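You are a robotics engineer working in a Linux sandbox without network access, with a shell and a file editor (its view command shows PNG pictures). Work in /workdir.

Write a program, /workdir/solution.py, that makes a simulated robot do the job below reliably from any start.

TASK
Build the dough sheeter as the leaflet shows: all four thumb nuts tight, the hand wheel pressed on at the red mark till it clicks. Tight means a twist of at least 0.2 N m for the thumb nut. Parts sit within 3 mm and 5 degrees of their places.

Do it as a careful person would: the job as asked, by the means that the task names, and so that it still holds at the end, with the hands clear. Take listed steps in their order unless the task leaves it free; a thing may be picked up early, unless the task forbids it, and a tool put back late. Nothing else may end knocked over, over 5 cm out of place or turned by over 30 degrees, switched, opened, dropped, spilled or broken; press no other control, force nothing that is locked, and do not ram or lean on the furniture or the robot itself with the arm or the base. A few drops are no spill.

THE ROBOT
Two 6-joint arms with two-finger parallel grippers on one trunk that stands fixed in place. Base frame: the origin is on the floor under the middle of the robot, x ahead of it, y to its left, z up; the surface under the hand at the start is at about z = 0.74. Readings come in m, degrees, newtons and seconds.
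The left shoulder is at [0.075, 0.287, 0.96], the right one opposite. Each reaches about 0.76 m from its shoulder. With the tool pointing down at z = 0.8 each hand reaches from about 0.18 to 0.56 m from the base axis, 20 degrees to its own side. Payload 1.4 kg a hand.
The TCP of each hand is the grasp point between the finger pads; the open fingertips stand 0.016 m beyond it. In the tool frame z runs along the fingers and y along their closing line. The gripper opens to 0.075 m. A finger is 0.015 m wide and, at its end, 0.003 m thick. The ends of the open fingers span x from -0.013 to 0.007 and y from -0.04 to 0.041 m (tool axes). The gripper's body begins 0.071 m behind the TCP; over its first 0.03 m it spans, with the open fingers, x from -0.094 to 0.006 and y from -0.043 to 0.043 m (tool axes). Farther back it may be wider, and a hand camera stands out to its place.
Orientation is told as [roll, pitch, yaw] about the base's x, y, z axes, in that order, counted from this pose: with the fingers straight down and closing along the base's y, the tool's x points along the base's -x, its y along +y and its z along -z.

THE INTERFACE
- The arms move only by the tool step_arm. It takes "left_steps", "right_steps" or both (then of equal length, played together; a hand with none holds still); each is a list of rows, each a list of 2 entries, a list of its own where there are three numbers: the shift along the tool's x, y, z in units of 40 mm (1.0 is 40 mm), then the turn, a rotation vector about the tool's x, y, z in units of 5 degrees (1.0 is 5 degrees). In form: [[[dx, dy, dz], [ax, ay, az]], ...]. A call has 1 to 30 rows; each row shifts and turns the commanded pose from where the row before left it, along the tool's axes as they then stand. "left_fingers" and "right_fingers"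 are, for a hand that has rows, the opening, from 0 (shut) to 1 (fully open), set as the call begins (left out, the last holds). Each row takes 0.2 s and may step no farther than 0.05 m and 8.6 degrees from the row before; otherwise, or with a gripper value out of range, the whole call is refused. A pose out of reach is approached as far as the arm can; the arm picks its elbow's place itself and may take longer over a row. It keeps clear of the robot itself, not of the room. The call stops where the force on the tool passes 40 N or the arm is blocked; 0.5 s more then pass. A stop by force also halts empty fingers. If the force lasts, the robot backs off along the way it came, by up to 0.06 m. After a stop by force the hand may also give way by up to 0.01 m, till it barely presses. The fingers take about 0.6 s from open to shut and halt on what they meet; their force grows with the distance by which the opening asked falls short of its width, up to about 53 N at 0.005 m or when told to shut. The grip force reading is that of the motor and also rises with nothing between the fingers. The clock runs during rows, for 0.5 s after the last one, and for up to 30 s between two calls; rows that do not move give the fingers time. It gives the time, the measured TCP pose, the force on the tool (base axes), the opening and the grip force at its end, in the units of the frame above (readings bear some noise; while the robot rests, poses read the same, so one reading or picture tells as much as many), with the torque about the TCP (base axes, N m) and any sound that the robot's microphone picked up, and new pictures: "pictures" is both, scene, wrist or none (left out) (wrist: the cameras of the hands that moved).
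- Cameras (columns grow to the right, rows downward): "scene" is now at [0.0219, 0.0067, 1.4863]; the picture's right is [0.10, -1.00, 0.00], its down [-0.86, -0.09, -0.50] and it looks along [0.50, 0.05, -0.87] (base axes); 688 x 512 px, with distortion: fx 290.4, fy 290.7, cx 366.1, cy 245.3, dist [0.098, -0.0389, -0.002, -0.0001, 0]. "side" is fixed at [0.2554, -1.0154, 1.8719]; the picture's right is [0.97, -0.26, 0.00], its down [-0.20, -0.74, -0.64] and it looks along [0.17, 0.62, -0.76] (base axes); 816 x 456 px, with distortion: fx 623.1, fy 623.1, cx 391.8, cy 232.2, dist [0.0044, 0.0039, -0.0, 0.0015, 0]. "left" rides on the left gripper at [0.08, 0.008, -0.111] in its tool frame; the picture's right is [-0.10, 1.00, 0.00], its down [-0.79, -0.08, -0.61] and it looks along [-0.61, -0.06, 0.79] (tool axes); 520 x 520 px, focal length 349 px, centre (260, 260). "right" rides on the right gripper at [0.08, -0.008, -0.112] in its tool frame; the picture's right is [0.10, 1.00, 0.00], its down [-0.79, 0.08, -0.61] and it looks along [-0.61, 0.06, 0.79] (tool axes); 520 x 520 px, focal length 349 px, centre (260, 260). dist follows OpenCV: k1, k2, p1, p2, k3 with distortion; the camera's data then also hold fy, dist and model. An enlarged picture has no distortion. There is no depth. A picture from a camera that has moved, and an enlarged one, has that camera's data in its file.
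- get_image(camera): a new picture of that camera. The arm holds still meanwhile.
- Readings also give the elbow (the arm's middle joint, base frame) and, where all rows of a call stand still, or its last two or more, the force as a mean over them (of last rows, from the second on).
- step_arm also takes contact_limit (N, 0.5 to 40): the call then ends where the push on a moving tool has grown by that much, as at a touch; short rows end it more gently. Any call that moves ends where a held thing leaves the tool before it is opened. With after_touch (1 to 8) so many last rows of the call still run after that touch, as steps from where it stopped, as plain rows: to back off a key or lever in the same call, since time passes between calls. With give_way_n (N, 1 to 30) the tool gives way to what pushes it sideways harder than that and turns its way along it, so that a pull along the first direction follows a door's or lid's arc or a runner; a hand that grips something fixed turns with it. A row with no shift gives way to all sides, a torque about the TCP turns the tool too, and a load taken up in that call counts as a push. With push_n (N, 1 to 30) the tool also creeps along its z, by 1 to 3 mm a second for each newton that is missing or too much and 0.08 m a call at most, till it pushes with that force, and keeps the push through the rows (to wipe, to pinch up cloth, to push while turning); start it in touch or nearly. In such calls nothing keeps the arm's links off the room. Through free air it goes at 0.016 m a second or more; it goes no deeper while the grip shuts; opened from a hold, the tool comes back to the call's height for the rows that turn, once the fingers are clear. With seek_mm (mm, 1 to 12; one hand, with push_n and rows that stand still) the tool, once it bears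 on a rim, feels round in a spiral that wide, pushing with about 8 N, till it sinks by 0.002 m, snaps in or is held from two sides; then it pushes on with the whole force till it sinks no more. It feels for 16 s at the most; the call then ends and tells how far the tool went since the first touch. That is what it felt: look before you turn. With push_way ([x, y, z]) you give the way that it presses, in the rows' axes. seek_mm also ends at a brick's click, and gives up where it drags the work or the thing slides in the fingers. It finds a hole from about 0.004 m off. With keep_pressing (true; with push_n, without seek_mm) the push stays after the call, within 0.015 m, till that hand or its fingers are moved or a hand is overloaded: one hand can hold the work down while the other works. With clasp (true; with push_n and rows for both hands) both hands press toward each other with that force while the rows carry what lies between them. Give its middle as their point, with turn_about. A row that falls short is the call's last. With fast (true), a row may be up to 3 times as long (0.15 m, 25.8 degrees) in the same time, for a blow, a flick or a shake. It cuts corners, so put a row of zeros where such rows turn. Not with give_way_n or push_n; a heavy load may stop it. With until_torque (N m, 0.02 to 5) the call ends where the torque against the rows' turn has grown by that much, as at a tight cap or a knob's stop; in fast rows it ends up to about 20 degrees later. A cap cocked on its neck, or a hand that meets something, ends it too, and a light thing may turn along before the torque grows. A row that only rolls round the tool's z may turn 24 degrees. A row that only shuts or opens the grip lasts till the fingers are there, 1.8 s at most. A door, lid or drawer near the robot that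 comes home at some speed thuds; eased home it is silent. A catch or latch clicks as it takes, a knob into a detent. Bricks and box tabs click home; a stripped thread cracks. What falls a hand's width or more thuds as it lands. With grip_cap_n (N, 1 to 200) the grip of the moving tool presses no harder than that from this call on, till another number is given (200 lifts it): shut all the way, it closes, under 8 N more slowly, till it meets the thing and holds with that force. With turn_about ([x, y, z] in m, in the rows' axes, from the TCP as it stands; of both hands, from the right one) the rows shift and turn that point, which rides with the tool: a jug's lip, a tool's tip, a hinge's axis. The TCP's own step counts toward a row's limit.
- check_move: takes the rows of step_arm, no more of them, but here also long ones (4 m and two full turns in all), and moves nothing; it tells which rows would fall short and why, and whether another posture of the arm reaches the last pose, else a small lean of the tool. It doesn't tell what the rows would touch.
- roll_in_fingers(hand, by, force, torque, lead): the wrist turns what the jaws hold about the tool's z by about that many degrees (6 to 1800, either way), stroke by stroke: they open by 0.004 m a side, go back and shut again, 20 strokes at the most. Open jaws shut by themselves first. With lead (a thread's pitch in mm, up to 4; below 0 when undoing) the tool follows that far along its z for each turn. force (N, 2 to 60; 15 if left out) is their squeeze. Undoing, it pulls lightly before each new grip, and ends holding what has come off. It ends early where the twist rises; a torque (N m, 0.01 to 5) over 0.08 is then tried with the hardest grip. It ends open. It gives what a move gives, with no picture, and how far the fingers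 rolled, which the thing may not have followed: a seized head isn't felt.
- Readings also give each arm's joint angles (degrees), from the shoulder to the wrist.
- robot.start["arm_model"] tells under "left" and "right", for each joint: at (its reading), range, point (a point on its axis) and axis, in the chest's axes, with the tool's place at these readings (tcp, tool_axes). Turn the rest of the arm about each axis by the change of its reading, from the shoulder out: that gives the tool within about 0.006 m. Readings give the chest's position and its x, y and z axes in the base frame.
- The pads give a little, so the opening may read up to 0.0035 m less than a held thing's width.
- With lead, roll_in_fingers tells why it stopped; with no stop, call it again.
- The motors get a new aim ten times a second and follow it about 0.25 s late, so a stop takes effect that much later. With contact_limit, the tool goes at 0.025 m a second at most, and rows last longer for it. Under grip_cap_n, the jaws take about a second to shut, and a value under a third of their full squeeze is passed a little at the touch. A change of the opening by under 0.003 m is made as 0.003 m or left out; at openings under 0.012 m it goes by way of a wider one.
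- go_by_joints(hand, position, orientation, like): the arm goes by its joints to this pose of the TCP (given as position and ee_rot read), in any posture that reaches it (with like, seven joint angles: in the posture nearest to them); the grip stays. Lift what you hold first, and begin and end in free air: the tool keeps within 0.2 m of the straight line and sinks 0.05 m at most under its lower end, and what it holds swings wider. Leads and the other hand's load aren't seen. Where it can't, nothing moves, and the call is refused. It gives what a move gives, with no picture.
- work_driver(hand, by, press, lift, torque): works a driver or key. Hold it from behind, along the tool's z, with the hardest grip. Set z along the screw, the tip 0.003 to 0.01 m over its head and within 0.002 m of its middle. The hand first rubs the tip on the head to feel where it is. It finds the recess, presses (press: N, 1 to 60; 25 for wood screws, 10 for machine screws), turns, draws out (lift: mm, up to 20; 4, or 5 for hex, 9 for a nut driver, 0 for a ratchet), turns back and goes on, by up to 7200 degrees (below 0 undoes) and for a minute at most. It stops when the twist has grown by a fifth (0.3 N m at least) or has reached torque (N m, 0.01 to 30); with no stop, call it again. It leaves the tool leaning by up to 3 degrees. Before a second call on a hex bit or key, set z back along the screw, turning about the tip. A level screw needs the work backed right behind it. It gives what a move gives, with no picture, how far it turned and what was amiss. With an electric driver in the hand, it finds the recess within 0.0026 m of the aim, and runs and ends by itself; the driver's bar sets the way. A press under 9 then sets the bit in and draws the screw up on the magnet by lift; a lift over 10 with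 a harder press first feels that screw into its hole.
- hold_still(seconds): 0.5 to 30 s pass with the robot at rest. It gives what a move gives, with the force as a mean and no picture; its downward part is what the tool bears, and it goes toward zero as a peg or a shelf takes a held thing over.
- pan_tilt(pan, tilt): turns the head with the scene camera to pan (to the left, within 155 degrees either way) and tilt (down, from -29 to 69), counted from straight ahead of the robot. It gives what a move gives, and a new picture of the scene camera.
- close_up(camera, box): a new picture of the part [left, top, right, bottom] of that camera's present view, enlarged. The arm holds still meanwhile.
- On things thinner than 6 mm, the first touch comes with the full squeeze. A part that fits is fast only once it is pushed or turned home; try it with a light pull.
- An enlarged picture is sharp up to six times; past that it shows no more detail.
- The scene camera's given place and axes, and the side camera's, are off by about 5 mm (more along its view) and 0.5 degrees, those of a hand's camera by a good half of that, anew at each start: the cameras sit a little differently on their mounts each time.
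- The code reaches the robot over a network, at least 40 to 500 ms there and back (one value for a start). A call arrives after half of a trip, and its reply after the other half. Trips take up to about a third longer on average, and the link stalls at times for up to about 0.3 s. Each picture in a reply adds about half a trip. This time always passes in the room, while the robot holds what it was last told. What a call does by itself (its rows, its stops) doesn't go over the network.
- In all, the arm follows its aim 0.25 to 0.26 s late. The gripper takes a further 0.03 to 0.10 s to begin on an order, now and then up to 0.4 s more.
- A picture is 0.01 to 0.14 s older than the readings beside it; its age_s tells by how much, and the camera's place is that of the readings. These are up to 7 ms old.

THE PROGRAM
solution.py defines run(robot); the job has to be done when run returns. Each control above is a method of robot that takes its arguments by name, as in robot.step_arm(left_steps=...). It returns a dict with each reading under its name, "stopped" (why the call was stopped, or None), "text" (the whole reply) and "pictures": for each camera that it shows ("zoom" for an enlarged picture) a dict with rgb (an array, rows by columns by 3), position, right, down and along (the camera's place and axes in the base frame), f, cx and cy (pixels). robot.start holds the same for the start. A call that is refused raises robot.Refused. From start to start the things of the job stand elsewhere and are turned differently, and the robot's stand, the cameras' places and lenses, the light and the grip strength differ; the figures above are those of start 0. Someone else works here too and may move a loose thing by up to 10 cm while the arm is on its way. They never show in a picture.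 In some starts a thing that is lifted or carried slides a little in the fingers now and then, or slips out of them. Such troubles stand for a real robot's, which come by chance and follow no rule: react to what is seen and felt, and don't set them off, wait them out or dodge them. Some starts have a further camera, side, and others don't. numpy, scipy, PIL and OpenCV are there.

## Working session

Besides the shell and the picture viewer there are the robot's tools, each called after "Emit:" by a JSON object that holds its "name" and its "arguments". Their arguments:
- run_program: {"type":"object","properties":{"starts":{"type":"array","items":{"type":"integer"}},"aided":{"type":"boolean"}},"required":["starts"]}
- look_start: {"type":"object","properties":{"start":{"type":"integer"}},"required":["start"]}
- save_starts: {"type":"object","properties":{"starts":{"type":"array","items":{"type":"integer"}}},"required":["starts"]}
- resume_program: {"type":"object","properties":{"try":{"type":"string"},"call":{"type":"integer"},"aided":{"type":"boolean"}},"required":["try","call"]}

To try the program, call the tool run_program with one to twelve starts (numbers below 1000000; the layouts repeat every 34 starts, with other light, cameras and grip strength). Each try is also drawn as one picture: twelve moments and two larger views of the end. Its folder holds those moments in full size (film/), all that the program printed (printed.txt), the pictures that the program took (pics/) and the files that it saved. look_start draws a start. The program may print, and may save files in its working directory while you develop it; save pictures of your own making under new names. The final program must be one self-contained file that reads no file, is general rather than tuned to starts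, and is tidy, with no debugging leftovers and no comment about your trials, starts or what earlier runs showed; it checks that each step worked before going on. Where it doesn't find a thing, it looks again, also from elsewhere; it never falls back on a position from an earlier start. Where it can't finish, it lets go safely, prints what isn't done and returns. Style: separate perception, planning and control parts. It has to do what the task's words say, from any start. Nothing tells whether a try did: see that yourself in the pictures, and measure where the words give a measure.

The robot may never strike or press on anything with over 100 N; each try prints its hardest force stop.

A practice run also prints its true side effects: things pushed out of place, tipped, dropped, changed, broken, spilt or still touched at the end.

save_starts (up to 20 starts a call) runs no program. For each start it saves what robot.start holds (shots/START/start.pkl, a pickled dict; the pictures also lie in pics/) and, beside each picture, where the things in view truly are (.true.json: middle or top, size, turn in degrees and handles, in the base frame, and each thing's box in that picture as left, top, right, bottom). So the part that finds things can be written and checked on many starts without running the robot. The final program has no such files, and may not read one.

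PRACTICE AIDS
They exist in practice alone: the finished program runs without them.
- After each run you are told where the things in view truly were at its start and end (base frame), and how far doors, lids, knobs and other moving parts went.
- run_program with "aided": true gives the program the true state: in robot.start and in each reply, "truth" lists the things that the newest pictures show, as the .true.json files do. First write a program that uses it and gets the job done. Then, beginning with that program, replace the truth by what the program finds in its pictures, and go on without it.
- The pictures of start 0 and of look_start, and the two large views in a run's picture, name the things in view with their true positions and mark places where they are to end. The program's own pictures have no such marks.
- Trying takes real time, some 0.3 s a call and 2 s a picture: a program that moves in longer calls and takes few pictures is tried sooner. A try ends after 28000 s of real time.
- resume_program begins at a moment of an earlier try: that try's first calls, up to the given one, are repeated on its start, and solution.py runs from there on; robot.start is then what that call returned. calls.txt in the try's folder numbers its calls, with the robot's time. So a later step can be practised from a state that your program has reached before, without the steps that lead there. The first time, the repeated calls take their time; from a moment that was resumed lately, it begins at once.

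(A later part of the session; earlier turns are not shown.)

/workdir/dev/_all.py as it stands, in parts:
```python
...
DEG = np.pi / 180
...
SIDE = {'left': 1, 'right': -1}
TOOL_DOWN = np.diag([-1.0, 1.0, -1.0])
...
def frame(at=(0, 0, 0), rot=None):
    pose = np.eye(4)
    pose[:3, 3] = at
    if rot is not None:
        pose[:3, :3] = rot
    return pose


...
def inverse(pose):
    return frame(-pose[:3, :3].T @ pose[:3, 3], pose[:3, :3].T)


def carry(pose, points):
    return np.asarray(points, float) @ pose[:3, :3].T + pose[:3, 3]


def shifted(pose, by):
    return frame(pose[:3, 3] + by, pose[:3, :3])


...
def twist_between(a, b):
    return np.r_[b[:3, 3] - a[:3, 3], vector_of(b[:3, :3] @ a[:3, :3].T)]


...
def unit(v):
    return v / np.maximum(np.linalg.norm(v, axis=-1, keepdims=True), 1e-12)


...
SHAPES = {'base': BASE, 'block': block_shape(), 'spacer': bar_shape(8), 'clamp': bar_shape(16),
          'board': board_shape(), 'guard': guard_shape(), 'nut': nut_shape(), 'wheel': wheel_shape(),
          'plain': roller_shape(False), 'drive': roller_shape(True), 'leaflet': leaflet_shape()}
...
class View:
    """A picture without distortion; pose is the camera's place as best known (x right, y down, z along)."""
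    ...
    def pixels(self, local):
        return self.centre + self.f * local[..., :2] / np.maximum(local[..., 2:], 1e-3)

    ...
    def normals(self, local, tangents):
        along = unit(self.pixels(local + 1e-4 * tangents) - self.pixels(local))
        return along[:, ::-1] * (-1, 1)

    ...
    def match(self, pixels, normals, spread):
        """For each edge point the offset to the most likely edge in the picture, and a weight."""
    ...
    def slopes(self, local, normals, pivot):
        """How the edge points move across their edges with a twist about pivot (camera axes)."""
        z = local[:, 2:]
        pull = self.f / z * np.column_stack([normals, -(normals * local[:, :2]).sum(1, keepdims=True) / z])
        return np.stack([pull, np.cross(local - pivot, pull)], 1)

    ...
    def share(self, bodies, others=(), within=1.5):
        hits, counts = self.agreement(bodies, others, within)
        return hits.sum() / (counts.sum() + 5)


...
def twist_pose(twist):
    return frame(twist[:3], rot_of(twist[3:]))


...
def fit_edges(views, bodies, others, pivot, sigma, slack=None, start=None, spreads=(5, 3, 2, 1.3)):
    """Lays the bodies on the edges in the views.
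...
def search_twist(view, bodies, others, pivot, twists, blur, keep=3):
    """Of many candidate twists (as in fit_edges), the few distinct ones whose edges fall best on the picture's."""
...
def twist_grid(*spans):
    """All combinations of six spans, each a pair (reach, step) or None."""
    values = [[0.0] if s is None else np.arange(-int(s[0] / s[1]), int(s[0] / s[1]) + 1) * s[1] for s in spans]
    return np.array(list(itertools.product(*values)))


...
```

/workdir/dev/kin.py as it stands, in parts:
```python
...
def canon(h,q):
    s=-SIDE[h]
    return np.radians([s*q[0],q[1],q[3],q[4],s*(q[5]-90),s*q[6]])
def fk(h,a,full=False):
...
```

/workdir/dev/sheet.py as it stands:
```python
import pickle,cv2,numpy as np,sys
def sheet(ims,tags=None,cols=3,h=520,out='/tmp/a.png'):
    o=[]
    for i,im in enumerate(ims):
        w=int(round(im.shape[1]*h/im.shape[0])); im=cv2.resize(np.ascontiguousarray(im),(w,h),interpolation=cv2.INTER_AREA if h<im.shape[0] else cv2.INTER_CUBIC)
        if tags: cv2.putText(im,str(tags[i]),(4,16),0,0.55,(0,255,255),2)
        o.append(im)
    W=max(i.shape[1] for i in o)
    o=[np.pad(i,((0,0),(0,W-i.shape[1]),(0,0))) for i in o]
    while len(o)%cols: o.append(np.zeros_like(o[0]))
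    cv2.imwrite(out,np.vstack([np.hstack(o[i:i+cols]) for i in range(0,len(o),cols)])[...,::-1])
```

```bash
cd /workdir/dev; cat > t7.py <<'E'
from core import *
W=pickle.load(open('/tmp/worlds.pkl','rb'))
m=np.zeros((520,520),np.uint8)
cv2.fillPoly(m,[np.array([(0,370),(165,195),(180,205),(175,375),(335,375),(335,215),(355,195),(520,360),(520,520),(0,520)])],1)
m=cv2.dilate(m,np.ones((21,21)))
OUT=[]
for s in (2,7,12,14):
    L=pickle.load(open(f'/workdir/runs/007_start{s}/log.pkl','rb'))
    B=[(SHAPES[k],p) for k,p in W[s]]
    last={}
    for tag,pic,r in L:
        if tag[0]!='c': continue
        h=tag.split('_')[1]
        v=View(pic); v.blind=m>0
        w=r[h+'_gripper_width']
        if w<0.07:
            mm=np.zeros_like(m); d=int((0.075-w)/0.075*95)
            cv2.fillPoly(mm,[np.array([(0,370),(165+d,195),(180+d,205),(175+d,375),(335-d,375),(335-d,215),(355-d,195),(520,360),(520,520),(0,520)])],1)
            v.blind=cv2.dilate(mm,np.ones((21,21)))>0
        v.pose=v.given@last.get(h,np.eye(4))
        t0=time.time()
        res=[]
        for st in search_twist(v,B,(),v.pose,twist_grid(None,None,None,(8*DEG,.8*DEG),(8*DEG,.8*DEG),(8*DEG,1.6*DEG)),4,keep=3):
            f=fit_edges([v],B,(),v.pose,[.015]*3+[.1]*3,start=st,spreads=(8,5,3,2,1.3))
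            p0=v.pose; v.pose=inverse(f.motion)@p0; res.append((v.share(B),v.pose,f.covariance)); v.pose=p0
        sh,pose,cov=max(res,key=lambda x:x[0])
        if sh>0.5: last[h]=inverse(v.given)@pose
        d=twist_between(np.eye(4),inverse(v.given)@pose)
        print(s,tag,'%.2f'%sh,np.round(d*[1e3,1e3,1e3,57.3,57.3,57.3],1),np.round(np.sqrt(np.diag(cov))[[0,3]]*[1e3,57],2),'%.1f'%(time.time()-t0))
        OUT.append((s,h,tag,r,v.given,pose,cov,sh))
pickle.dump(OUT,open('/tmp/camposes.pkl','wb'))
E
python t7.py > /tmp/t7.txt; awk '$3<0.55' /tmp/t7.txt; grep '^7 ' /tmp/t7.txt
```

```text
7 c0_left 0.84 [10.6  4.5  0.9 -0.9 -1.8  0.6] [1.28 0.17] 1.9
7 c1_left 0.80 [ 6.9  1.2 -2.8 -0.6 -2.   0.6] [0.48 0.1 ] 2.2
7 c2_left 0.84 [ 0.7  1.5 -5.2 -0.4 -0.1  2.7] [0.48 0.1 ] 2.1
7 c3_left 0.87 [ 6.8  5.4 -1.3  0.1 -2.2  0.3] [0.55 0.11] 2.1
7 c4_left 0.84 [ 6.5 -1.2 -5.9 -1.2 -0.3  2. ] [0.48 0.13] 1.7
7 c5_left 0.80 [ 7.6 -0.4 -1.9 -1.3 -1.8  1. ] [0.41 0.14] 1.2
7 c6_left 0.80 [ 9.1  2.7 -1.4 -1.2 -1.2  0.7] [1.62 0.19] 1.2
7 c7_left 0.89 [ 7.5  2.7 -4.1 -1.1 -1.4  0.9] [0.72 0.1 ] 1.1
7 c8_left 0.78 [ 1.3 -1.5 -5.4 -0.8  0.2  2.4] [0.56 0.09] 1.2
7 c9_left 0.84 [-0.5  0.  -4.2 -0.3  0.4  2.7] [0.39 0.08] 1.2
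7 c10_left 0.86 [ 6.1  1.2 -3.7 -1.1 -1.1  0.9] [0.4  0.09] 1.3
7 c11_left 0.87 [ 2.8  0.7 -7.5 -0.6  0.1  2.5] [0.67 0.12] 1.2
7 c12_left 0.83 [ 2.1 -1.8 -4.  -1.3 -0.9  1.7] [0.33 0.1 ] 1.3
7 c13_left 0.85 [-1.7  0.8 -4.4  0.1  0.5  2.4] [0.37 0.11] 1.4
7 c0_right 0.85 [ 9.6  2.6  3.2 -0.4 -1.4  1.3] [1.72 0.42] 1.2
7 c1_right 0.84 [ 7.3  1.   2.9  0.  -0.7  0.8] [0.28 0.11] 1.3
7 c2_right 0.81 [ 5.4  1.3  3.9 -0.2 -1.   1.1] [0.57 0.12] 1.4
7 c3_right 0.83 [ 5.7  1.   2.7 -0.1 -0.8  1. ] [0.41 0.11] 1.3
7 c4_right 0.94 [ 5.6  2.1  3.2  0.  -0.9  1.3] [0.65 0.15] 1.2
7 c5_right 0.77 [ 8.2  2.3  1.3  0.3 -0.7  1.3] [2.26 0.39] 1.2
7 c6_right 0.83 [ 6.5  1.1 -0.1  0.1 -0.7  1. ] [0.83 0.14] 1.3
7 c7_right 0.84 [ 7.   0.4 -0.  -0.1 -1.   1. ] [1.16 0.19] 1.3
7 c8_right 0.84 [ 4.6  2.4  3.8 -0.2 -0.7  1.2] [0.52 0.09] 1.2
7 c9_right 0.81 [ 0.5  0.3  2.  -0.5 -0.9  1.3] [0.48 0.12] 1.2
7 c10_right 0.81 [ 6.5  0.2  1.6 -0.1 -0.6  1.1] [1.12 0.35] 1.2
7 c11_right 0.85 [ 5.5 -0.8 -0.8  0.1 -0.7  0.9] [0.84 0.18] 1.4
7 c12_right 0.83 [ 7.8  1.2  0.   0.1 -0.7  1.2] [0.62 0.14] 1.6
7 c13_right 0.92 [ 8.9  1.1  2.6 -0.1 -0.8  0.8] [1.68 0.21] 1.2
```

```bash
cd /workdir/dev; cat > t8.py <<'E'
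from core import *
import kin
from scipy.optimize import least_squares
D=pickle.load(open('/tmp/camposes.pkl','rb'))
def tool(h,a):
    p,R,P,A=kin.fk(h,a,True); return frame(p,R),P,A
def torques(h,a):
    T,P,A=tool(h,a)
    ms=[(1,(P[1]+P[2])/2,1.5),(2,(P[2]+P[3])/2,1.0),(3,P[4],0.45),(4,P[4]+T[:3,2]*0.02,0.4),(5,P[4]+T[:3,2]*0.08+T[:3,0]*0.008,0.7)]
    return np.array([sum(np.cross(c-P[j],[0,0,-9.81*m])@A[j] for k,c,m in ms if k>=j) for j in range(6)])
def run(mode,show=False):
  tot=[]
  for s in (2,7,12,14):
    for h in ('left','right'):
        d=[x for x in D if x[0]==s and x[1]==h]
        a=[kin.canon(h,x[3][h+'_joint angles']) for x in d]
        tq=[torques(h,q) for q in a]
        dirs=[np.sign(a[i]-a[i-1]) if i else np.zeros(6) for i in range(len(a))]
        def model(x,i):
            off,mo,wo,k,bl,bd,sc=x[:6],x[6:12],x[12:15],x[15:21],x[21:27],x[27:33],x[33:39]
            dq=off+k*tq[i]+bl*np.tanh(tq[i]/0.03)+bd*dirs[i]+sc*(a[i]-np.radians([0,30,80,60,0,0]))
            T0=tool(h,a[i])[0]; T1=tool(h,a[i]+dq)[0]
            return shifted(T1@inverse(T0)@d[i][4]@twist_pose(mo),wo)
        sig=np.r_[[.04]*6,[.003]*3,[.006]*3,[.004]*3,np.array([1e-6,.002,.003,.02,.02,.05])*('k' in mode)+1e-8,[.01*('b' in mode)+1e-8]*6,[.01*('d' in mode)+1e-8]*6,[.03*('s' in mode)+1e-8]*6]
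        def err(x,i): return twist_between(np.eye(4),inverse(model(x,i))@d[i][5])
        Wt=[np.linalg.cholesky(np.linalg.inv(x[6]+np.diag([.0003]*3+[.001]*3)**2)).T for x in d]
        r=least_squares(lambda z:np.r_[np.concatenate([Wt[i]@err(z*sig,i) for i in range(len(d))]),z],np.zeros(39))
        x=r.x*sig; E=np.array([err(x,i) for i in range(len(d))])*[1e3,1e3,1e3,57.3,57.3,57.3]
        tot.append(r.cost*2)
        if show:
            print(s,h,'chi',round(r.cost*2),'rms',np.round(E.std(0),2)); print('   off',np.round(x[:6]/DEG,1),'mo',np.round(x[6:12]*[1e3,1e3,1e3,57,57,57],1),'wo',np.round(x[12:15]*1e3,1))
            print('  ',*[f'{n} {np.round(x[i:i+6]/DEG*f,2)}' for n,i,f in (('k',15,1),('b',21,1),('d',27,1),('s',33,1)) if n in mode])
  print(mode,np.round(tot))
if __name__=='__main__':
  for m in ('','k','b','d','s','kb','kd','kbd'): run(m)
  run('kbds',True)
E
python t8.py
```

```text
 [267. 381. 270. 159. 291. 270. 571. 365.]
k [236. 358. 231. 136. 241. 231. 519. 321.]
b [264. 380. 268. 157. 258. 246. 540. 364.]
d [240. 302. 208. 126. 248. 247. 518. 293.]
s [193. 319. 189. 121. 226. 211. 434. 249.]
kb [235. 355. 217. 136. 231. 200. 504. 319.]
kd [203. 269. 185. 103. 208. 207. 404. 248.]
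kbd [202. 264. 154. 100. 197. 186. 369. 238.]
2 left chi 168 rms [1.17 0.84 0.48 0.19 0.22 0.16]
   off [ 0.9 -1.2  1.   2.1  1.3  1.5] mo [-0.3 -1.6 -0.8  0.  -0.   0. ] wo [11.8 -5.3 -3.3]
   k [ 0.    0.    0.    0.05  0.26 -0.23] b [-0.   -0.08  0.06  0.16 -0.06 -0.3 ] d [-0.03 -0.    0.02  0.04 -0.08 -0.06] s [ 0.53  0.36 -0.39 -0.91 -0.84 -0.04]
2 right chi 204 rms [1.09 1.39 0.75 0.3  0.17 0.21]
   off [ 0.2 -1.1  1.3  1.8  0.3 -2.1] mo [ 0.6 -1.1 -2.8  0.4 -0.1 -0.2] wo [14.4 -2.8  2.4]
   k [ 0.    0.11 -0.05  0.46 -1.14  0.07] b [ 0.   -0.07  0.08  0.15  0.03 -0.17] d [-0.11 -0.07  0.11  0.07 -0.08 -0.1 ] s [ 0.38 -1.24 -0.61  0.43  0.01  0.03]
7 left chi 134 rms [0.97 0.65 0.54 0.12 0.15 0.12]
   off [ 0.1 -0.8 -0.4 -0.8 -0.2  1.9] mo [-0.9  1.8 -1.9  0.2  0.1  0.2] wo [-5.6  2.2 -3.8]
   k [-0.    0.04  0.02  0.16 -1.11 -0.19] b [ 0.   -0.05 -0.03 -0.    0.17 -0.22] d [ 0.02 -0.   -0.02 -0.05  0.07 -0.32] s [-0.01  0.31  0.11  0.02  0.1   0.2 ]
7 right chi 89 rms [1.07 0.77 0.65 0.15 0.21 0.1 ]
   off [ 0.4 -0.5  1.3 -0.8 -0.2  1.8] mo [ 1.   3.6 -1.5 -0.3 -0.1 -0.1] wo [ 5.6  0.  -1.8]
   k [ 0.    0.03 -0.09 -0.11  0.4  -0.13] b [ 0.   -0.03  0.08  0.41 -0.09 -0.17] d [ 0.02 -0.05  0.02 -0.02 -0.08 -0.01] s [ 0.16 -0.11 -0.34 -0.4  -0.36 -0.05]
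12 left chi 175 rms [0.96 0.93 0.57 0.24 0.1  0.16]
   off [-0.6 -0.3  0.4  2.8 -0.9 -1.8] mo [ 0.2  0.2 -5.8  0.3 -0.  -0.1] wo [ 9.6  7.2 -5.1]
   k [ 0.   -0.01 -0.08 -0.09 -0.04  0.12] b [-0.   -0.02  0.02  0.18 -0.04  0.03] d [-0.09  0.03  0.12  0.06 -0.01  0.06] s [ 0.26  0.21 -0.4  -0.7   0.4  -0.11]
12 right chi 135 rms [1.54 0.85 0.88 0.24 0.34 0.2 ]
   off [ 0.2 -0.4  0.4 -1.9  1.3  0.5] mo [ 0.1  4.3  3.2 -0.1 -0.3 -0.2] wo [-3.8  5.4  3.2]
   k [ 0.    0.04  0.16 -0.24 -1.47 -0.05] b [-0.   -0.02  0.02  0.13  0.29 -0.05] d [-0.06 -0.    0.02 -0.02 -0.02  0.04] s [ 0.34 -0.77 -0.49 -0.    0.04 -0.1 ]
14 left chi 311 rms [0.72 1.16 0.43 0.19 0.19 0.2 ]
   off [ 0.5 -2.1  1.1  0.5  1.1  0.6] mo [ 0.2  2.6 -2.8  0.1 -0.1 -0.1] wo [ 6.5 -0.  -4.4]
   k [ 0.    0.16 -0.06  0.67 -0.66  0.05] b [-0.   -0.13  0.07  0.03 -0.3  -0.14] d [ 0.02 -0.05  0.12 -0.13 -0.06 -0.08] s [ 0.43 -0.45 -0.18  0.73 -0.29  0.03]
14 right chi 188 rms [1.84 1.69 0.95 0.54 0.37 0.3 ]
   off [ 0.  -0.9  0.  -1.7  1.1 -0.8] mo [-0.7 -1.4 -1.9  0.1 -0.2 -0.1] wo [-4.5  2.9  3.2]
   k [ 0.    0.06  0.14  0.55 -0.48 -0.85] b [ 0.   -0.06  0.   -0.11 -0.14 -1.12] d [-0.01  0.05  0.08  0.04  0.   -0.08] s [ 0.33 -0.17 -0.16  0.26 -1.2  -0.32]
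kbds [168. 204. 134.  89. 175. 135. 311. 188.]
```

```bash
cd /workdir/dev; python - <<'E'
from core import *
L=pickle.load(open('/workdir/runs/007_start12/log.pkl','rb'))
d={t:(p,r) for t,p,r in L}
def g(im): return (255*(im/255.)**0.55).astype(np.uint8)
ims=[g(d[k][0]['rgb']) for k in ('c0_right','c1_right','c2_right','c4_left','c3_left','c6_left')]
sheet(ims,None,3,600)
L=pickle.load(open('/workdir/runs/006_start0/log.pkl','rb')); print([t for t,p,r in L])
L=pickle.load(open('/workdir/runs/005_start0/log.pkl','rb')); print([t for t,p,r in L])
E
```

```text
['scene', 's_base', 's_wheel', 's_roll', 's_guard', 'blocks_right', 'blocks_z0', 'spacer_right', 'spacer_z0', 'clamp_right', 'clamp_z0', 'wheel_right', 'wheel_z0', 'wheel2_right', 'wheel2_z0', 'board_right', 'board_z0', 'base0_right', 'base1_right', 'base1_z0', 'base2_right', 'base3_right', 'nut_right', 'nut_z0', 'up_right', 'guard_left', 'guard_z0', 'roll_left', 'roll2_left', 'roll2_z0', 'roll3_left', 'roll3_z0', 'base4_left', 'base5_left', 'base5_z0', 'base6_left', 'base7_left', 'base8_left']
['w', 'gs', 'gd', 'w', 'gs', 'gd', 'w', 'gs', 'gd']
```

View /tmp/a.png

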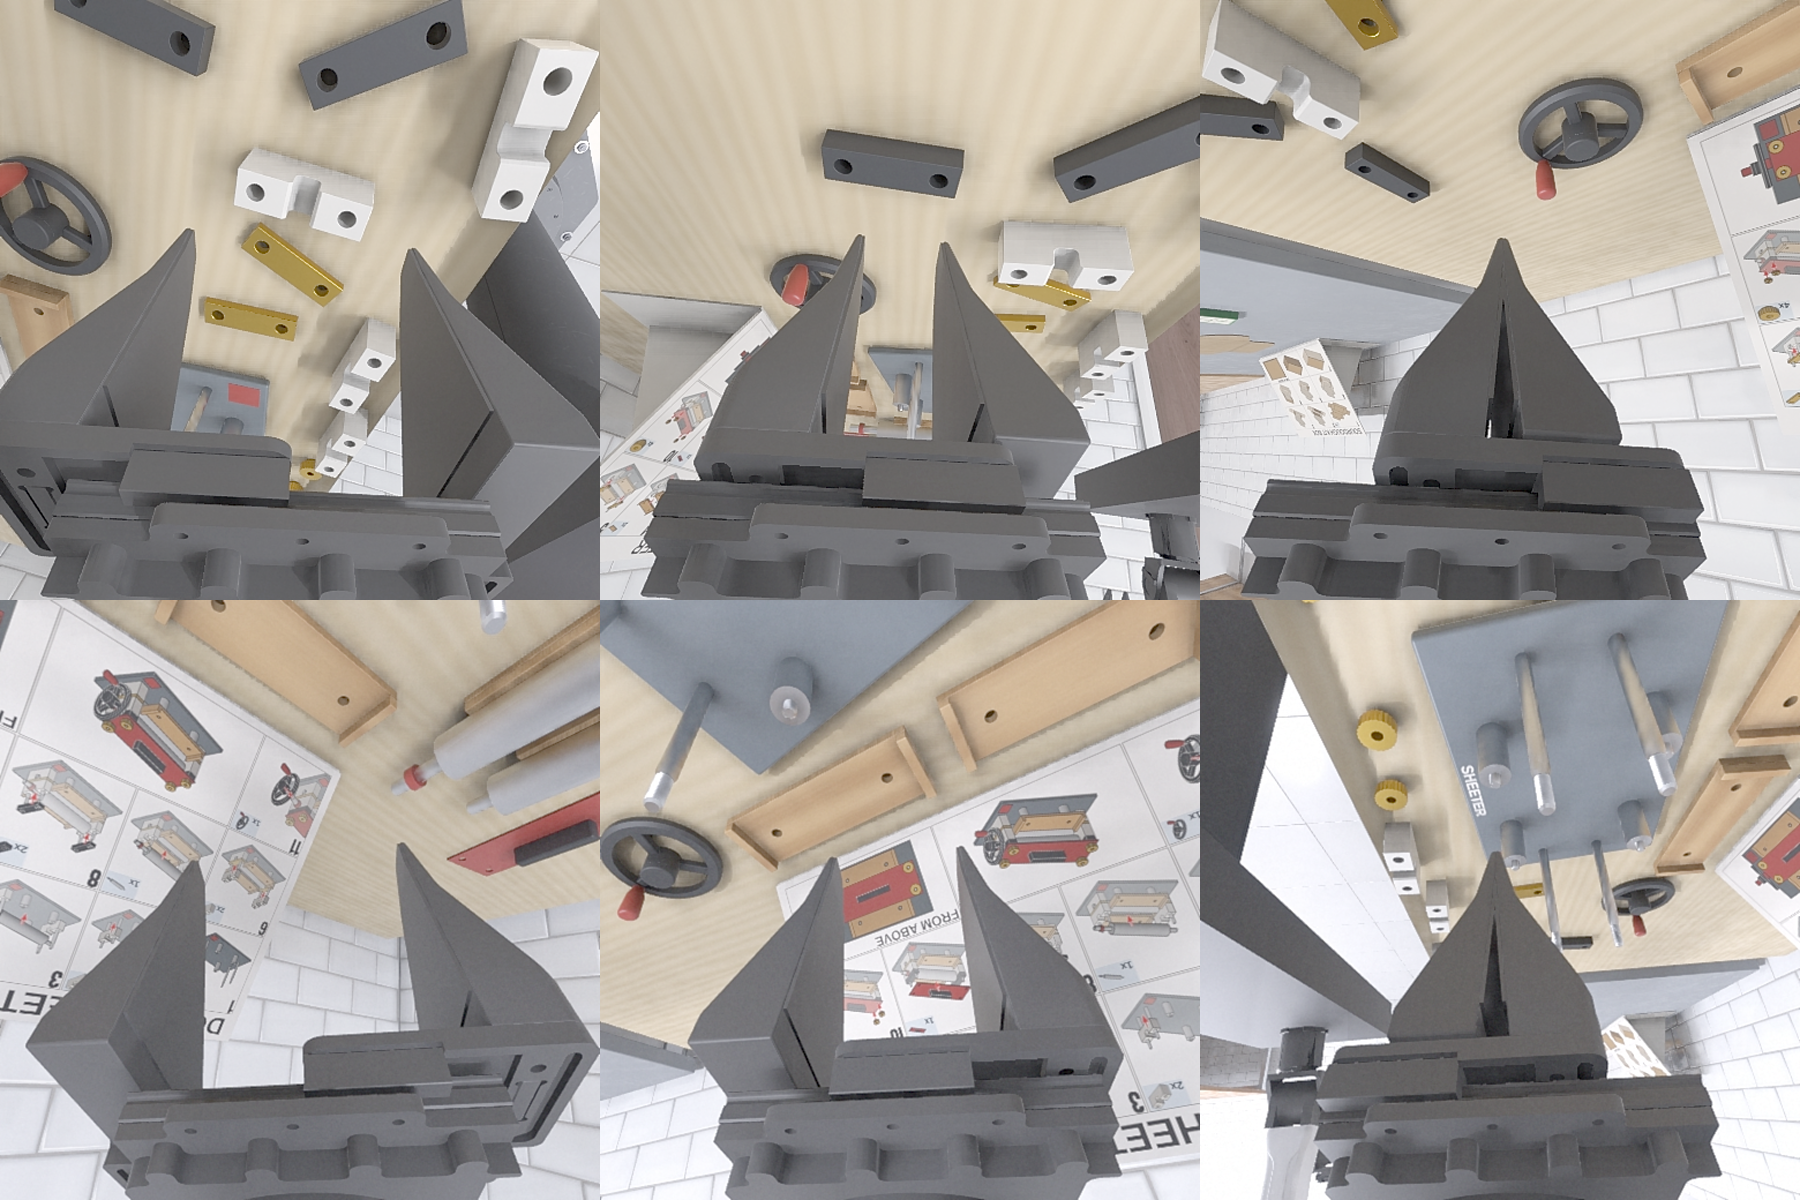

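```bash
cd /workdir/dev; cat > t9.py <<'E'
from core import *
def tool_of(r,h): return frame(r[h+'_position'],Rotation.from_euler('xyz',r[h+'_ee_rot'],degrees=True).as_matrix()@TOOL_DOWN)
obs=[]
for s in (2,7,12,14):
    for tag,pic,r in pickle.load(open(f'/workdir/runs/007_start{s}/log.pkl','rb')):
        if tag[0]=='c' and int(tag[1:].split('_')[0])<8:
            h=tag.split('_')[1]; v=View(pic); obs.append([(s,h),v,inverse(tool_of(r,h))@v.given,r[h+'_gripper_width']])
for s in range(20):
    r=pickle.load(open(f'/workdir/shots/{s}/start.pkl','rb'))
    for h in SIDE:
        v=View(r['pictures'][h]); obs.append([(s,h),v,inverse(tool_of(r,h))@v.given,r[h+'_gripper_width']])
for h in SIDE:
    M=np.array([o[2] for o in obs if o[0][1]==h]); print(h,M.mean(0)[:3],M[:,:3,3].std(0))
    for o in obs:
        if o[0][1]==h: o[2]=frame(M[:,:3,3].mean(0),Rotation.from_matrix(M[:,:3,:3]).mean().as_matrix())
keys=sorted({o[0] for o in obs})
def tri(pts):
    A=[];b=[]
    for (u,w,sg) in pts:
        o=[o for o in obs if o[0]==(12,'right')][0]; C=o[2]; v=o[1]
        d=C[:3,:3]@np.r_[(np.array(u)*520/600-260)/v.f,1]; c=C[:3,3].copy(); c[1]-=sg*w/2; d[1]*=sg; c[1]*=sg
        d=unit(d); P=np.eye(3)-np.outer(d,d); A.append(P); b.append(P@c)
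    return np.linalg.lstsq(np.vstack(A),np.concatenate(b),rcond=None)[0]*1e3
print(tri([((190,230),.075,-1),((413,249),.075,1),((261,236),.026,-1),((345,243),.026,1)]))
print(tri([((10,358),.075,-1),((590,418),.075,1),((130,375),.026,-1),((480,405),.026,1)]))
print(tri([((140,280),.075,-1),((455,305),.075,1),((228,288),.026,-1),((375,293),.026,1)]))
print(tri([((193,290),.075,-1),((402,300),.075,1),((261,290),.026,-1),((333,300),.026,1)]))
print(tri([((177,428),.075,-1),((403,450),.075,1),((253,430),.026,-1),((332,436),.026,1)]))
pickle.dump([(k,None,C,w) for k,v,C,w in obs],open('/tmp/fobs.pkl','wb'))
E
python t9.py
```

```text
left [[-0.0969 -0.7871 -0.6092  0.0802]
 [ 0.9953 -0.0768 -0.0592  0.0076]
 [-0.0001 -0.6121  0.7908 -0.1108]] [0.0006 0.0007 0.0002]
right [[ 0.0981 -0.787  -0.609   0.0801]
 [ 0.9952  0.0775  0.0603 -0.0079]
 [-0.0002 -0.612   0.7909 -0.1112]] [0.0002 0.0002 0.0002]
[11.2916  1.6742 12.7773]
[ 16.7976  21.8778 -58.2175]
[ 10.0169   8.8483 -16.0975]
[-5.9171 -0.1084  3.317 ]
[-31.4076  -1.0475 -36.9625]
```

```bash
cd /workdir/dev; python - <<'E'
from core import *
def g(im): return (255*(im/255.)**0.5).astype(np.uint8)
L=pickle.load(open('/workdir/runs/005_start0/log.pkl','rb'))
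print([(t,p['rgb'].shape,round(p['f'])) for t,p,r in L]); print([(r['right_position'],r['right_ee_rot'],r['right_gripper_width']) for t,p,r in L[::3]])
sheet([g(p['rgb']) for t,p,r in L if t!='w'],None,2,400)
E
```

```text
[('w', (520, 520, 3), 349), ('gs', (510, 688, 3), 1118), ('gd', (453, 816, 3), 1944), ('w', (520, 520, 3), 349), ('gs', (510, 688, 3), 1120), ('gd', (453, 816, 3), 1944), ('w', (520, 520, 3), 349), ('gs', (510, 688, 3), 1112), ('gd', (453, 816, 3), 1945)]
[([0.4494, -0.1988, 0.9508], [0.4, -29.8, -0.3], 0.075), ([0.4499, -0.1498, 0.9514], [69.6, -0.2, 0.3], 0.0224), ([0.4504, -0.1511, 0.9496], [3.0, -80.1, -2.8], 0.0224)]
```

View /tmp/a.png

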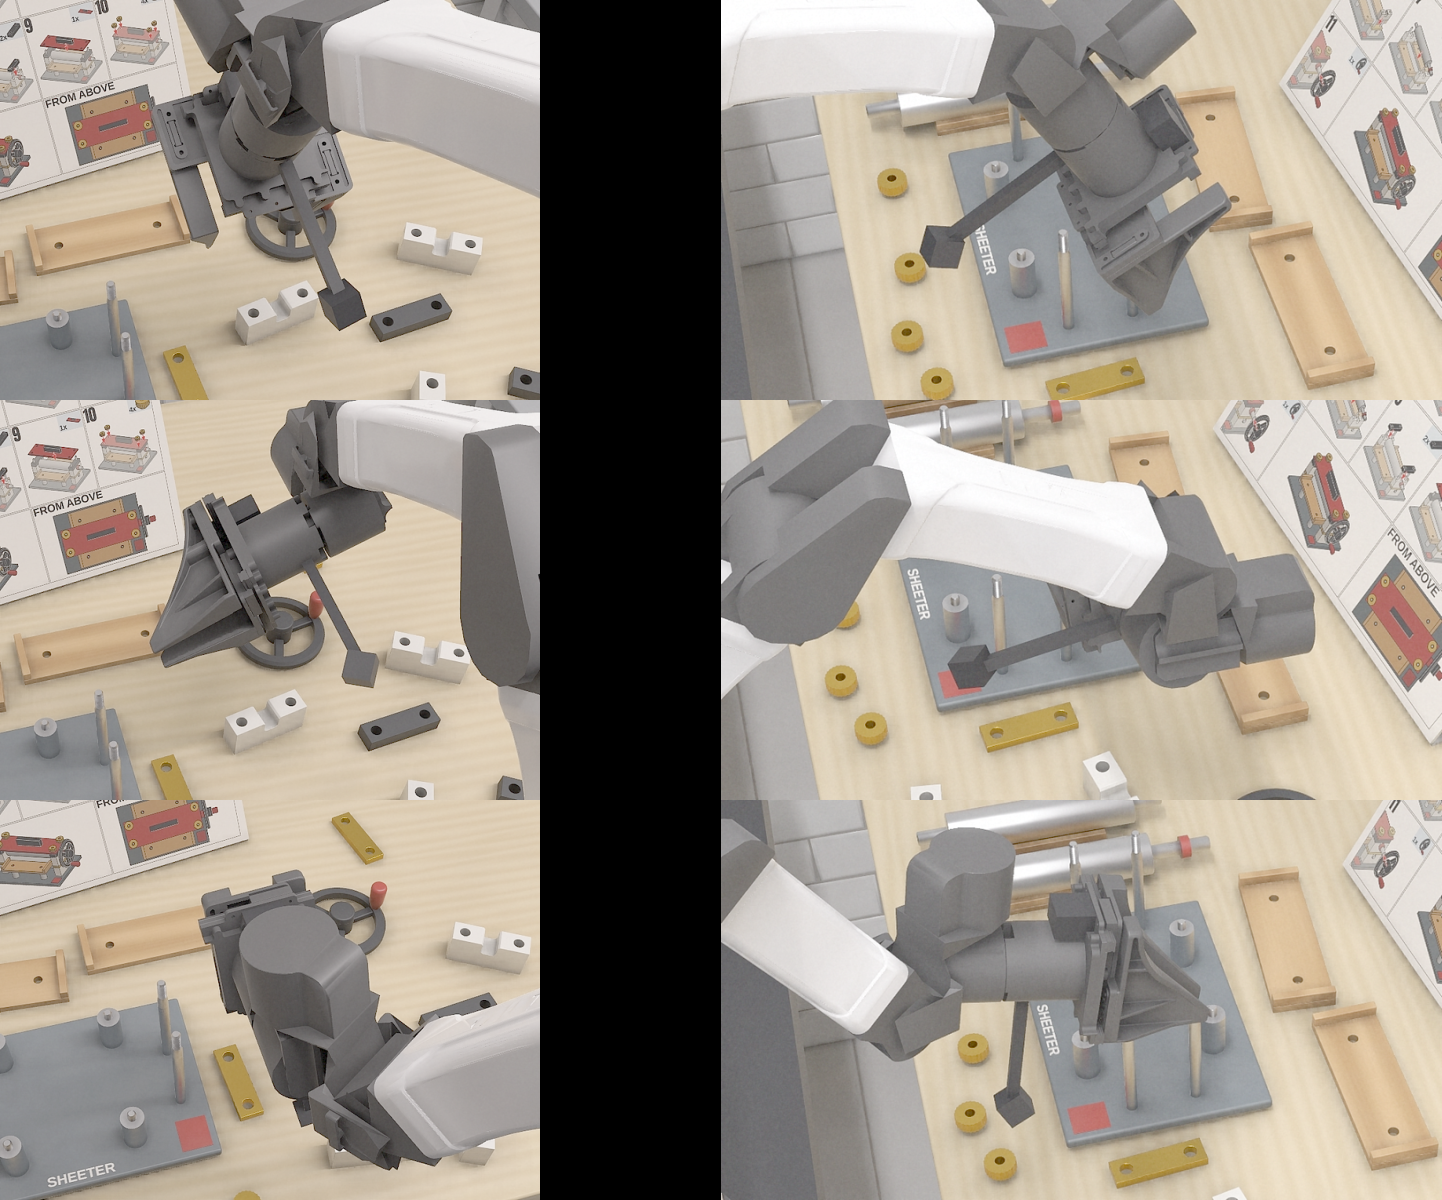

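```bash
cd /workdir/dev; cat >> t9.py <<'E'
OUT=np.array([(9,2,14.5),(9,4,4),(9.5,6,-6),(10,9,-16),(13,15,-37),(16,21,-55)],float)*MM
INN=np.array([(8,0,15),(0,0,15),(-8,0,10),(-14,0,-2),(-22,0,-18),(-35,0,-35)],float)*MM
X0=np.vstack([OUT,INN]); X=X0.copy(); segs=[(i,i+1) for i in range(5)]+[(6+i,7+i) for i in range(5)]
Wt=[];Tn=[];inner=[]
for a,b in segs:
    for t in (np.arange(6)+.5)/6:
        w=np.zeros(12); w[a]=1-t; w[b]=t; Wt.append(w); w=np.zeros(12); w[a]=-1; w[b]=1; Tn.append(w); inner.append(a>=6)
Wt=np.array(Wt);Tn=np.array(Tn);inner=np.array(inner)
mo={k:np.zeros(6) for k in keys}; sig=np.array([.002]*3+[.004]*3)
n=36+6*len(keys)
def pts(o,sg):
    S=np.array([1,sg,1]); C=o[2]@twist_pose(mo[o[0]]); P=(Wt@X+[0,o[3]/2,0])*S; T=unit(Tn@X)*S
    loc=carry(inverse(C),P); return loc,o[1].normals(loc,T@C[:3,:3]),C,S
for spread in (8,8,6,6,4,4,3,3,2,2,1.5,1.5,1.3,1.3):
    H=np.zeros((n,n)); g=np.zeros(n); R=[]
    for o in obs:
        for sg in (1,-1):
            v=o[1]; loc,nm,C,S=pts(o,sg); off,w=v.match(v.pixels(loc),nm,spread)
            if o[3]<0.02: w=w*~inner
            sl=v.slopes(loc,nm,np.zeros(3)); J=np.zeros((len(loc),n)); k=36+6*keys.index(o[0])
            J[:,k:k+6]=-sl.reshape(-1,6); J[:,:36]=(Wt[:,:,None]*((sl[:,0]@C[:3,:3].T)*S)[:,None]).reshape(-1,36)
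            ww=w/(1+(off/(0.7*spread))**2)**2/(2+spread**2); H+=J.T@(J*ww[:,None]); g+=J.T@(ww*off); R.append(np.where(w>0.3,off,np.nan))
    ps=np.r_[np.tile([.004,.004,.004],12),np.tile(sig,len(keys))]; ps[19:36:3]=0.0003
    cur=np.r_[(X-X0).ravel(),np.concatenate([mo[k] for k in keys])]
    d=np.linalg.solve(H+np.diag(ps**-2.),g-cur/ps**2); X+=d[:36].reshape(12,3)
    for i,k in enumerate(keys): mo[k]=mo[k]+d[36+6*i:42+6*i]
print(np.round(X*1e3,1)); R=np.array(R); print(np.round(np.nanmedian(abs(R),0).reshape(10,6).mean(1),2))
for h in SIDE:
    M=np.array([mo[k] for k in keys if k[1]==h])*[1e3,1e3,1e3,57.3,57.3,57.3]; print(h,M.mean(0),M.std(0))
for s in (2,7,12,14): print(s,[np.round(mo[s,h]*[1e3,1e3,1e3,57.3,57.3,57.3],1) for h in SIDE])
ims=[]
for o in [obs[i] for i in (32,33,35,40,41,43)]:
    im=cv2.resize((255*(o[1].rgb/255.)**0.55).astype(np.uint8),None,fx=2,fy=2)
    for sg in (1,-1):
        for u in o[1].pixels(pts(o,sg)[0]): cv2.circle(im,tuple(np.rint(((u+0.5)*2-0.5)*16).astype(int).tolist()),20,(0,255,0),-1,cv2.LINE_AA,4)
    ims.append(im[340:860])
sheet(ims,None,2,400)
E
python t9.py | tail -22
```

```text
[ 10.0169   8.8483 -16.0975]
[-5.9171 -0.1084  3.317 ]
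[-31.4076  -1.0475 -36.9625]
[[  7.7   1.9  14.5]
 [  7.9   3.6   3.9]
 [  7.6   5.8  -7.4]
 [  8.    6.7 -13.7]
 [  8.3  16.4 -37.3]
 [  9.1  22.7 -54.7]
 [  7.9   0.2  15.9]
 [ -4.1   0.1  15.8]
 [ -8.2   0.1  11.4]
 [-17.    0.    0.9]
 [-27.3   0.7 -10.8]
 [-39.2   1.1 -27. ]]
[0.3  0.24 0.27 0.25 0.43 0.36 0.13 0.12 0.14 0.2 ]
left [ 0.0427 -0.2402 -0.5711  0.007   0.0125  0.0336] [1.5158 1.2817 2.7825 0.045  0.0604 0.1024]
right [-0.0947  0.0512  0.0792  0.0018 -0.018  -0.033 ] [1.3354 1.1033 3.0103 0.0783 0.0568 0.1115]
2 [array([ 0. , -0.8, -2.3,  0. , -0. ,  0.2]), array([-0.1, -1. , -2.8,  0.1, -0.1, -0.2])]
7 [array([-0.3,  1.2, -1.4,  0. ,  0.1,  0.2]), array([ 0.8,  0.3,  1.5, -0.1, -0. , -0.1])]
12 [array([ 1. , -0.6, -4.8, -0. ,  0. ,  0.1]), array([-0.3,  2. ,  4.9, -0.2, -0.1, -0.2])]
14 [array([ 0.2,  0.8, -0.4,  0. , -0. ,  0. ]), array([-0.8, -0.7, -1.2,  0.2, -0.1, -0. ])]
```

View /tmp/a.png

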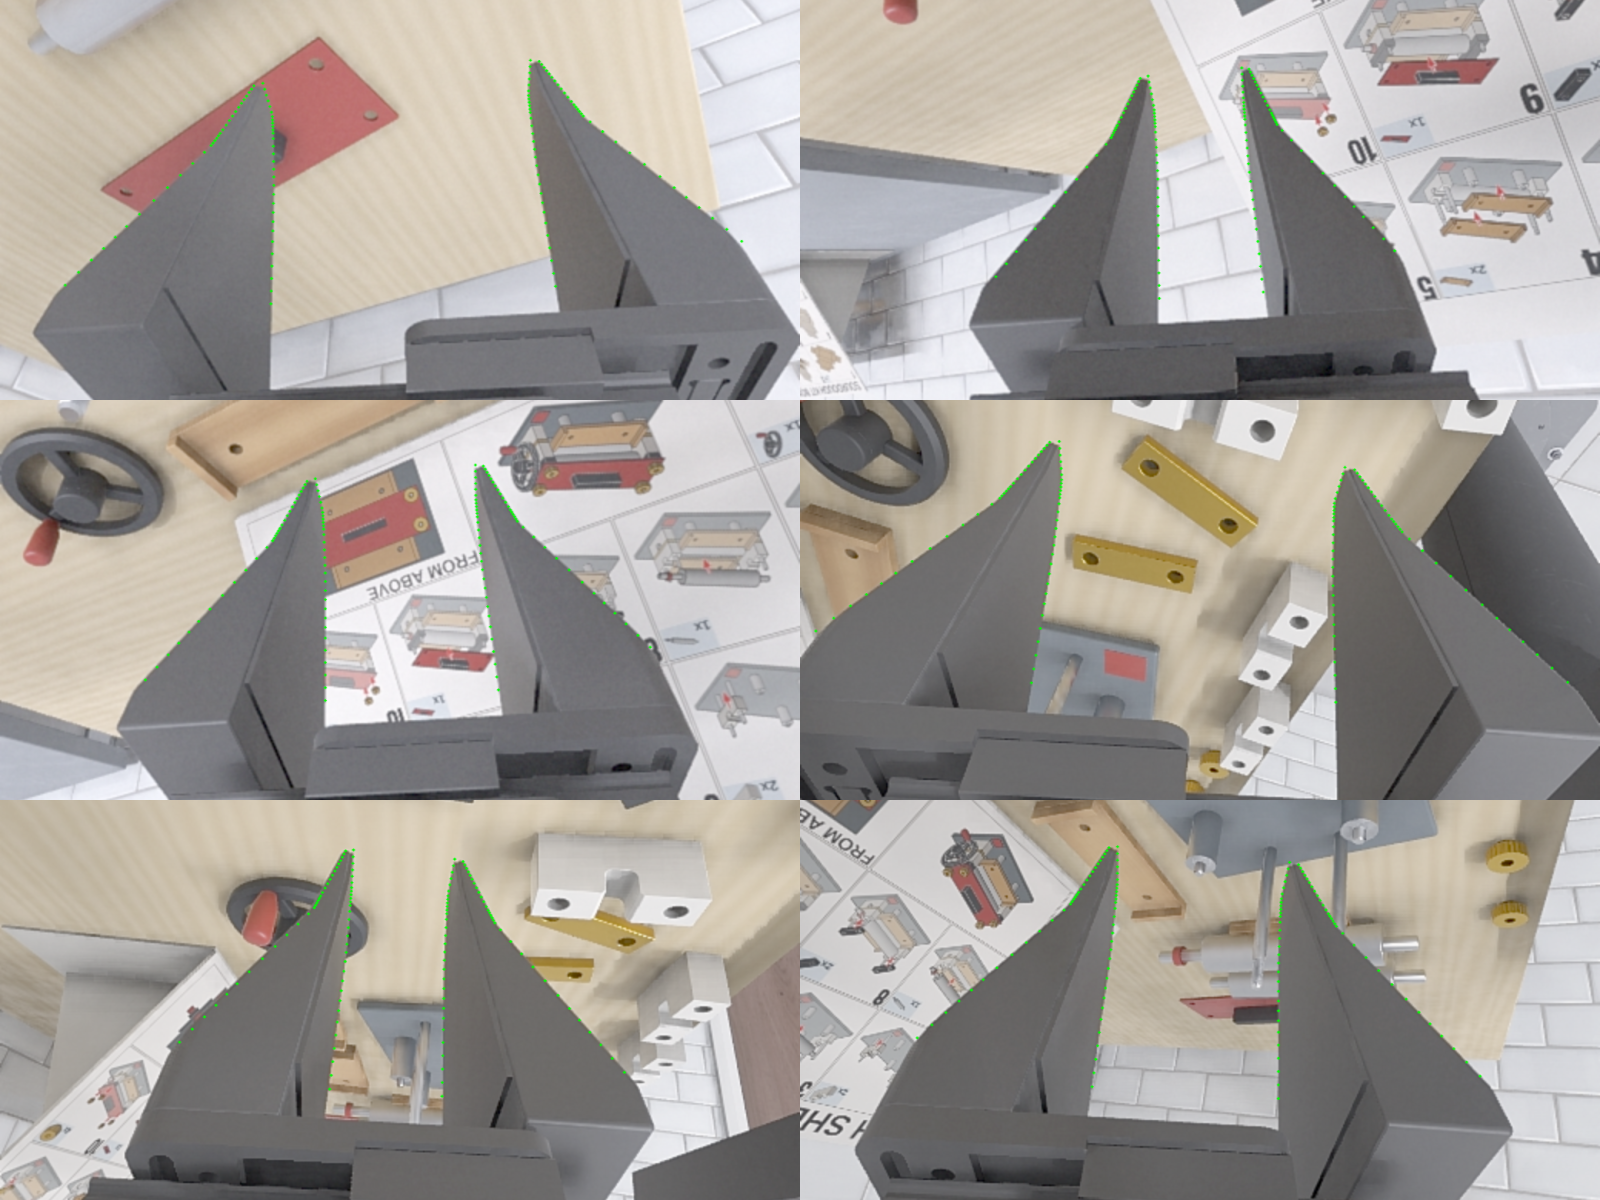

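```bash
cd /workdir/dev; cat >> t9.py <<'E'
pickle.dump(mo,open('/tmp/mounts.pkl','wb'))
E
python t9.py >/dev/null; cat > t10.py <<'E'
from t8 import *
from scipy.optimize import minimize
MO=pickle.load(open('/tmp/mounts.pkl','rb'))
names=['off','base_t','base_r','len','axis','mount_t','mount_r','gp_big','gp_wrist','white_big','white_wrist','dir_big','dir_wrist','sag_big','sag_wrist','noise_t','noise_r','ell','sign']
sets=[]
for s in (2,7,12,14):
    for h in SIDE:
        d=[x for x in D if x[0]==s and x[1]==h]; a=np.array([kin.canon(h,x[3][h+'_joint angles']) for x in d])
        Y=[];F={k:[] for k in ('off','base_t','base_r','len','axis','mount_t','mount_r')};Rn=[]
        for x,q in zip(d,a):
            T,P,A=tool(h,q); C=x[4]@twist_pose(MO[s,h]); c=C[:3,3]
            Y.append(twist_between(C,x[5])); B=np.kron(np.eye(2),C[:3,:3]); Rn.append(B@x[6]@B.T)
            rot=lambda ax,p: np.r_[np.cross(ax,c-p),ax]
            F['off'].append(np.array([rot(ax,p) for ax,p in zip(A,P)]).T)
            F['base_t'].append(np.eye(6)[:,:3]); F['base_r'].append(np.array([rot(e,P[0]) for e in np.eye(3)[:2]]).T)
            F['len'].append(np.array([np.r_[unit(v),0,0,0] for v in (P[1]-P[0],P[2]-P[1],P[3]-P[2],P[4]-P[3],A[1],T[:3,2])]).T)
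            F['axis'].append(np.array([rot(unit(v),p) for v,p in ((P[1]-P[0],P[1]),(P[2]-P[1],P[1]),(P[3]-P[2],P[2]),(P[4]-P[3],P[3]),(np.cross(A[4],A[5]),P[4]))]).T)
            F['mount_t'].append(np.vstack([T[:3,:3],np.zeros((3,3))])); F['mount_r'].append(np.array([rot(e,T[:3,3]) for e in T[:3,:3].T]).T)
        sets.append((np.concatenate(Y),{k:np.vstack(v) for k,v in F.items()},a,Rn,np.array([torques(h,q) for q in a])))
from scipy.linalg import block_diag
def nll(z,ret=False):
    p=dict(zip(names,np.exp(z))); tot=0; E=[]
    for y,F,a,Rn,tq in sets:
        n=len(a); K=block_diag(*Rn)+np.diag(np.tile([p['noise_t']]*3+[p['noise_r']]*3,n)**2)
        for k,v in F.items(): K=K+p[k]**2*v@v.T
        dr=np.sign(np.diff(a,axis=0,prepend=a[:1]))
        for j in range(6):
            g='big' if j<3 else 'wrist'
            k=p['gp_'+g]**2*np.exp(-0.5*((a[:,j,None]-a[None,:,j])/p['ell'])**2)+p['white_'+g]**2*np.eye(n)+p['dir_'+g]**2*np.outer(dr[:,j],dr[:,j])+p['sag_'+g]**2*np.outer(tq[:,j],tq[:,j])+p['sign']**2*np.outer(np.sign(tq[:,j]),np.sign(tq[:,j]))
            K=K+np.kron(k,np.ones((6,6)))*np.outer(F['off'][:,j],F['off'][:,j])
        Ki=np.linalg.inv(K); tot+=0.5*y@Ki@y+0.5*np.linalg.slogdet(K)[1]
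        if ret: E+=[np.linalg.solve(Ki[6*i:6*i+6,6*i:6*i+6],(Ki@y)[6*i:6*i+6]) for i in range(n)]
    return np.array(E) if ret else tot
z0=np.log([.02,.005,.005,.002,.003,.001,.004,.003,.003,.001,.001,.001,.002,.001,.01,.0003,.001,.6,.001])
r=minimize(nll,z0,method='L-BFGS-B',options=dict(maxiter=40))
print(nll(z0),r.fun); print({k:round(float(v)*1e3,2) for k,v in zip(names,np.exp(r.x))})
print(np.median(abs(nll(r.x,True)),0)*1.48*[1e3,1e3,1e3,57,57,57])
E
OMP_NUM_THREADS=1 OPENBLAS_NUM_THREADS=1 python t10.py
```

```text
-3795.4191250367 -3916.487960491165
{'off': 18.34, 'base_t': 5.2, 'base_r': 12.02, 'len': 0.42, 'axis': 0.07, 'mount_t': 0.11, 'mount_r': 1.35, 'gp_big': 6.23, 'gp_wrist': 2.25, 'white_big': 1.33, 'white_wrist': 0.05, 'dir_big': 0.41, 'dir_wrist': 0.82, 'sag_big': 0.44, 'sag_wrist': 8.9, 'noise_t': 0.14, 'noise_r': 0.02, 'ell': 2705.21, 'sign': 0.7}
[0.8216 0.9091 0.7006 0.0999 0.1162 0.1755]
```

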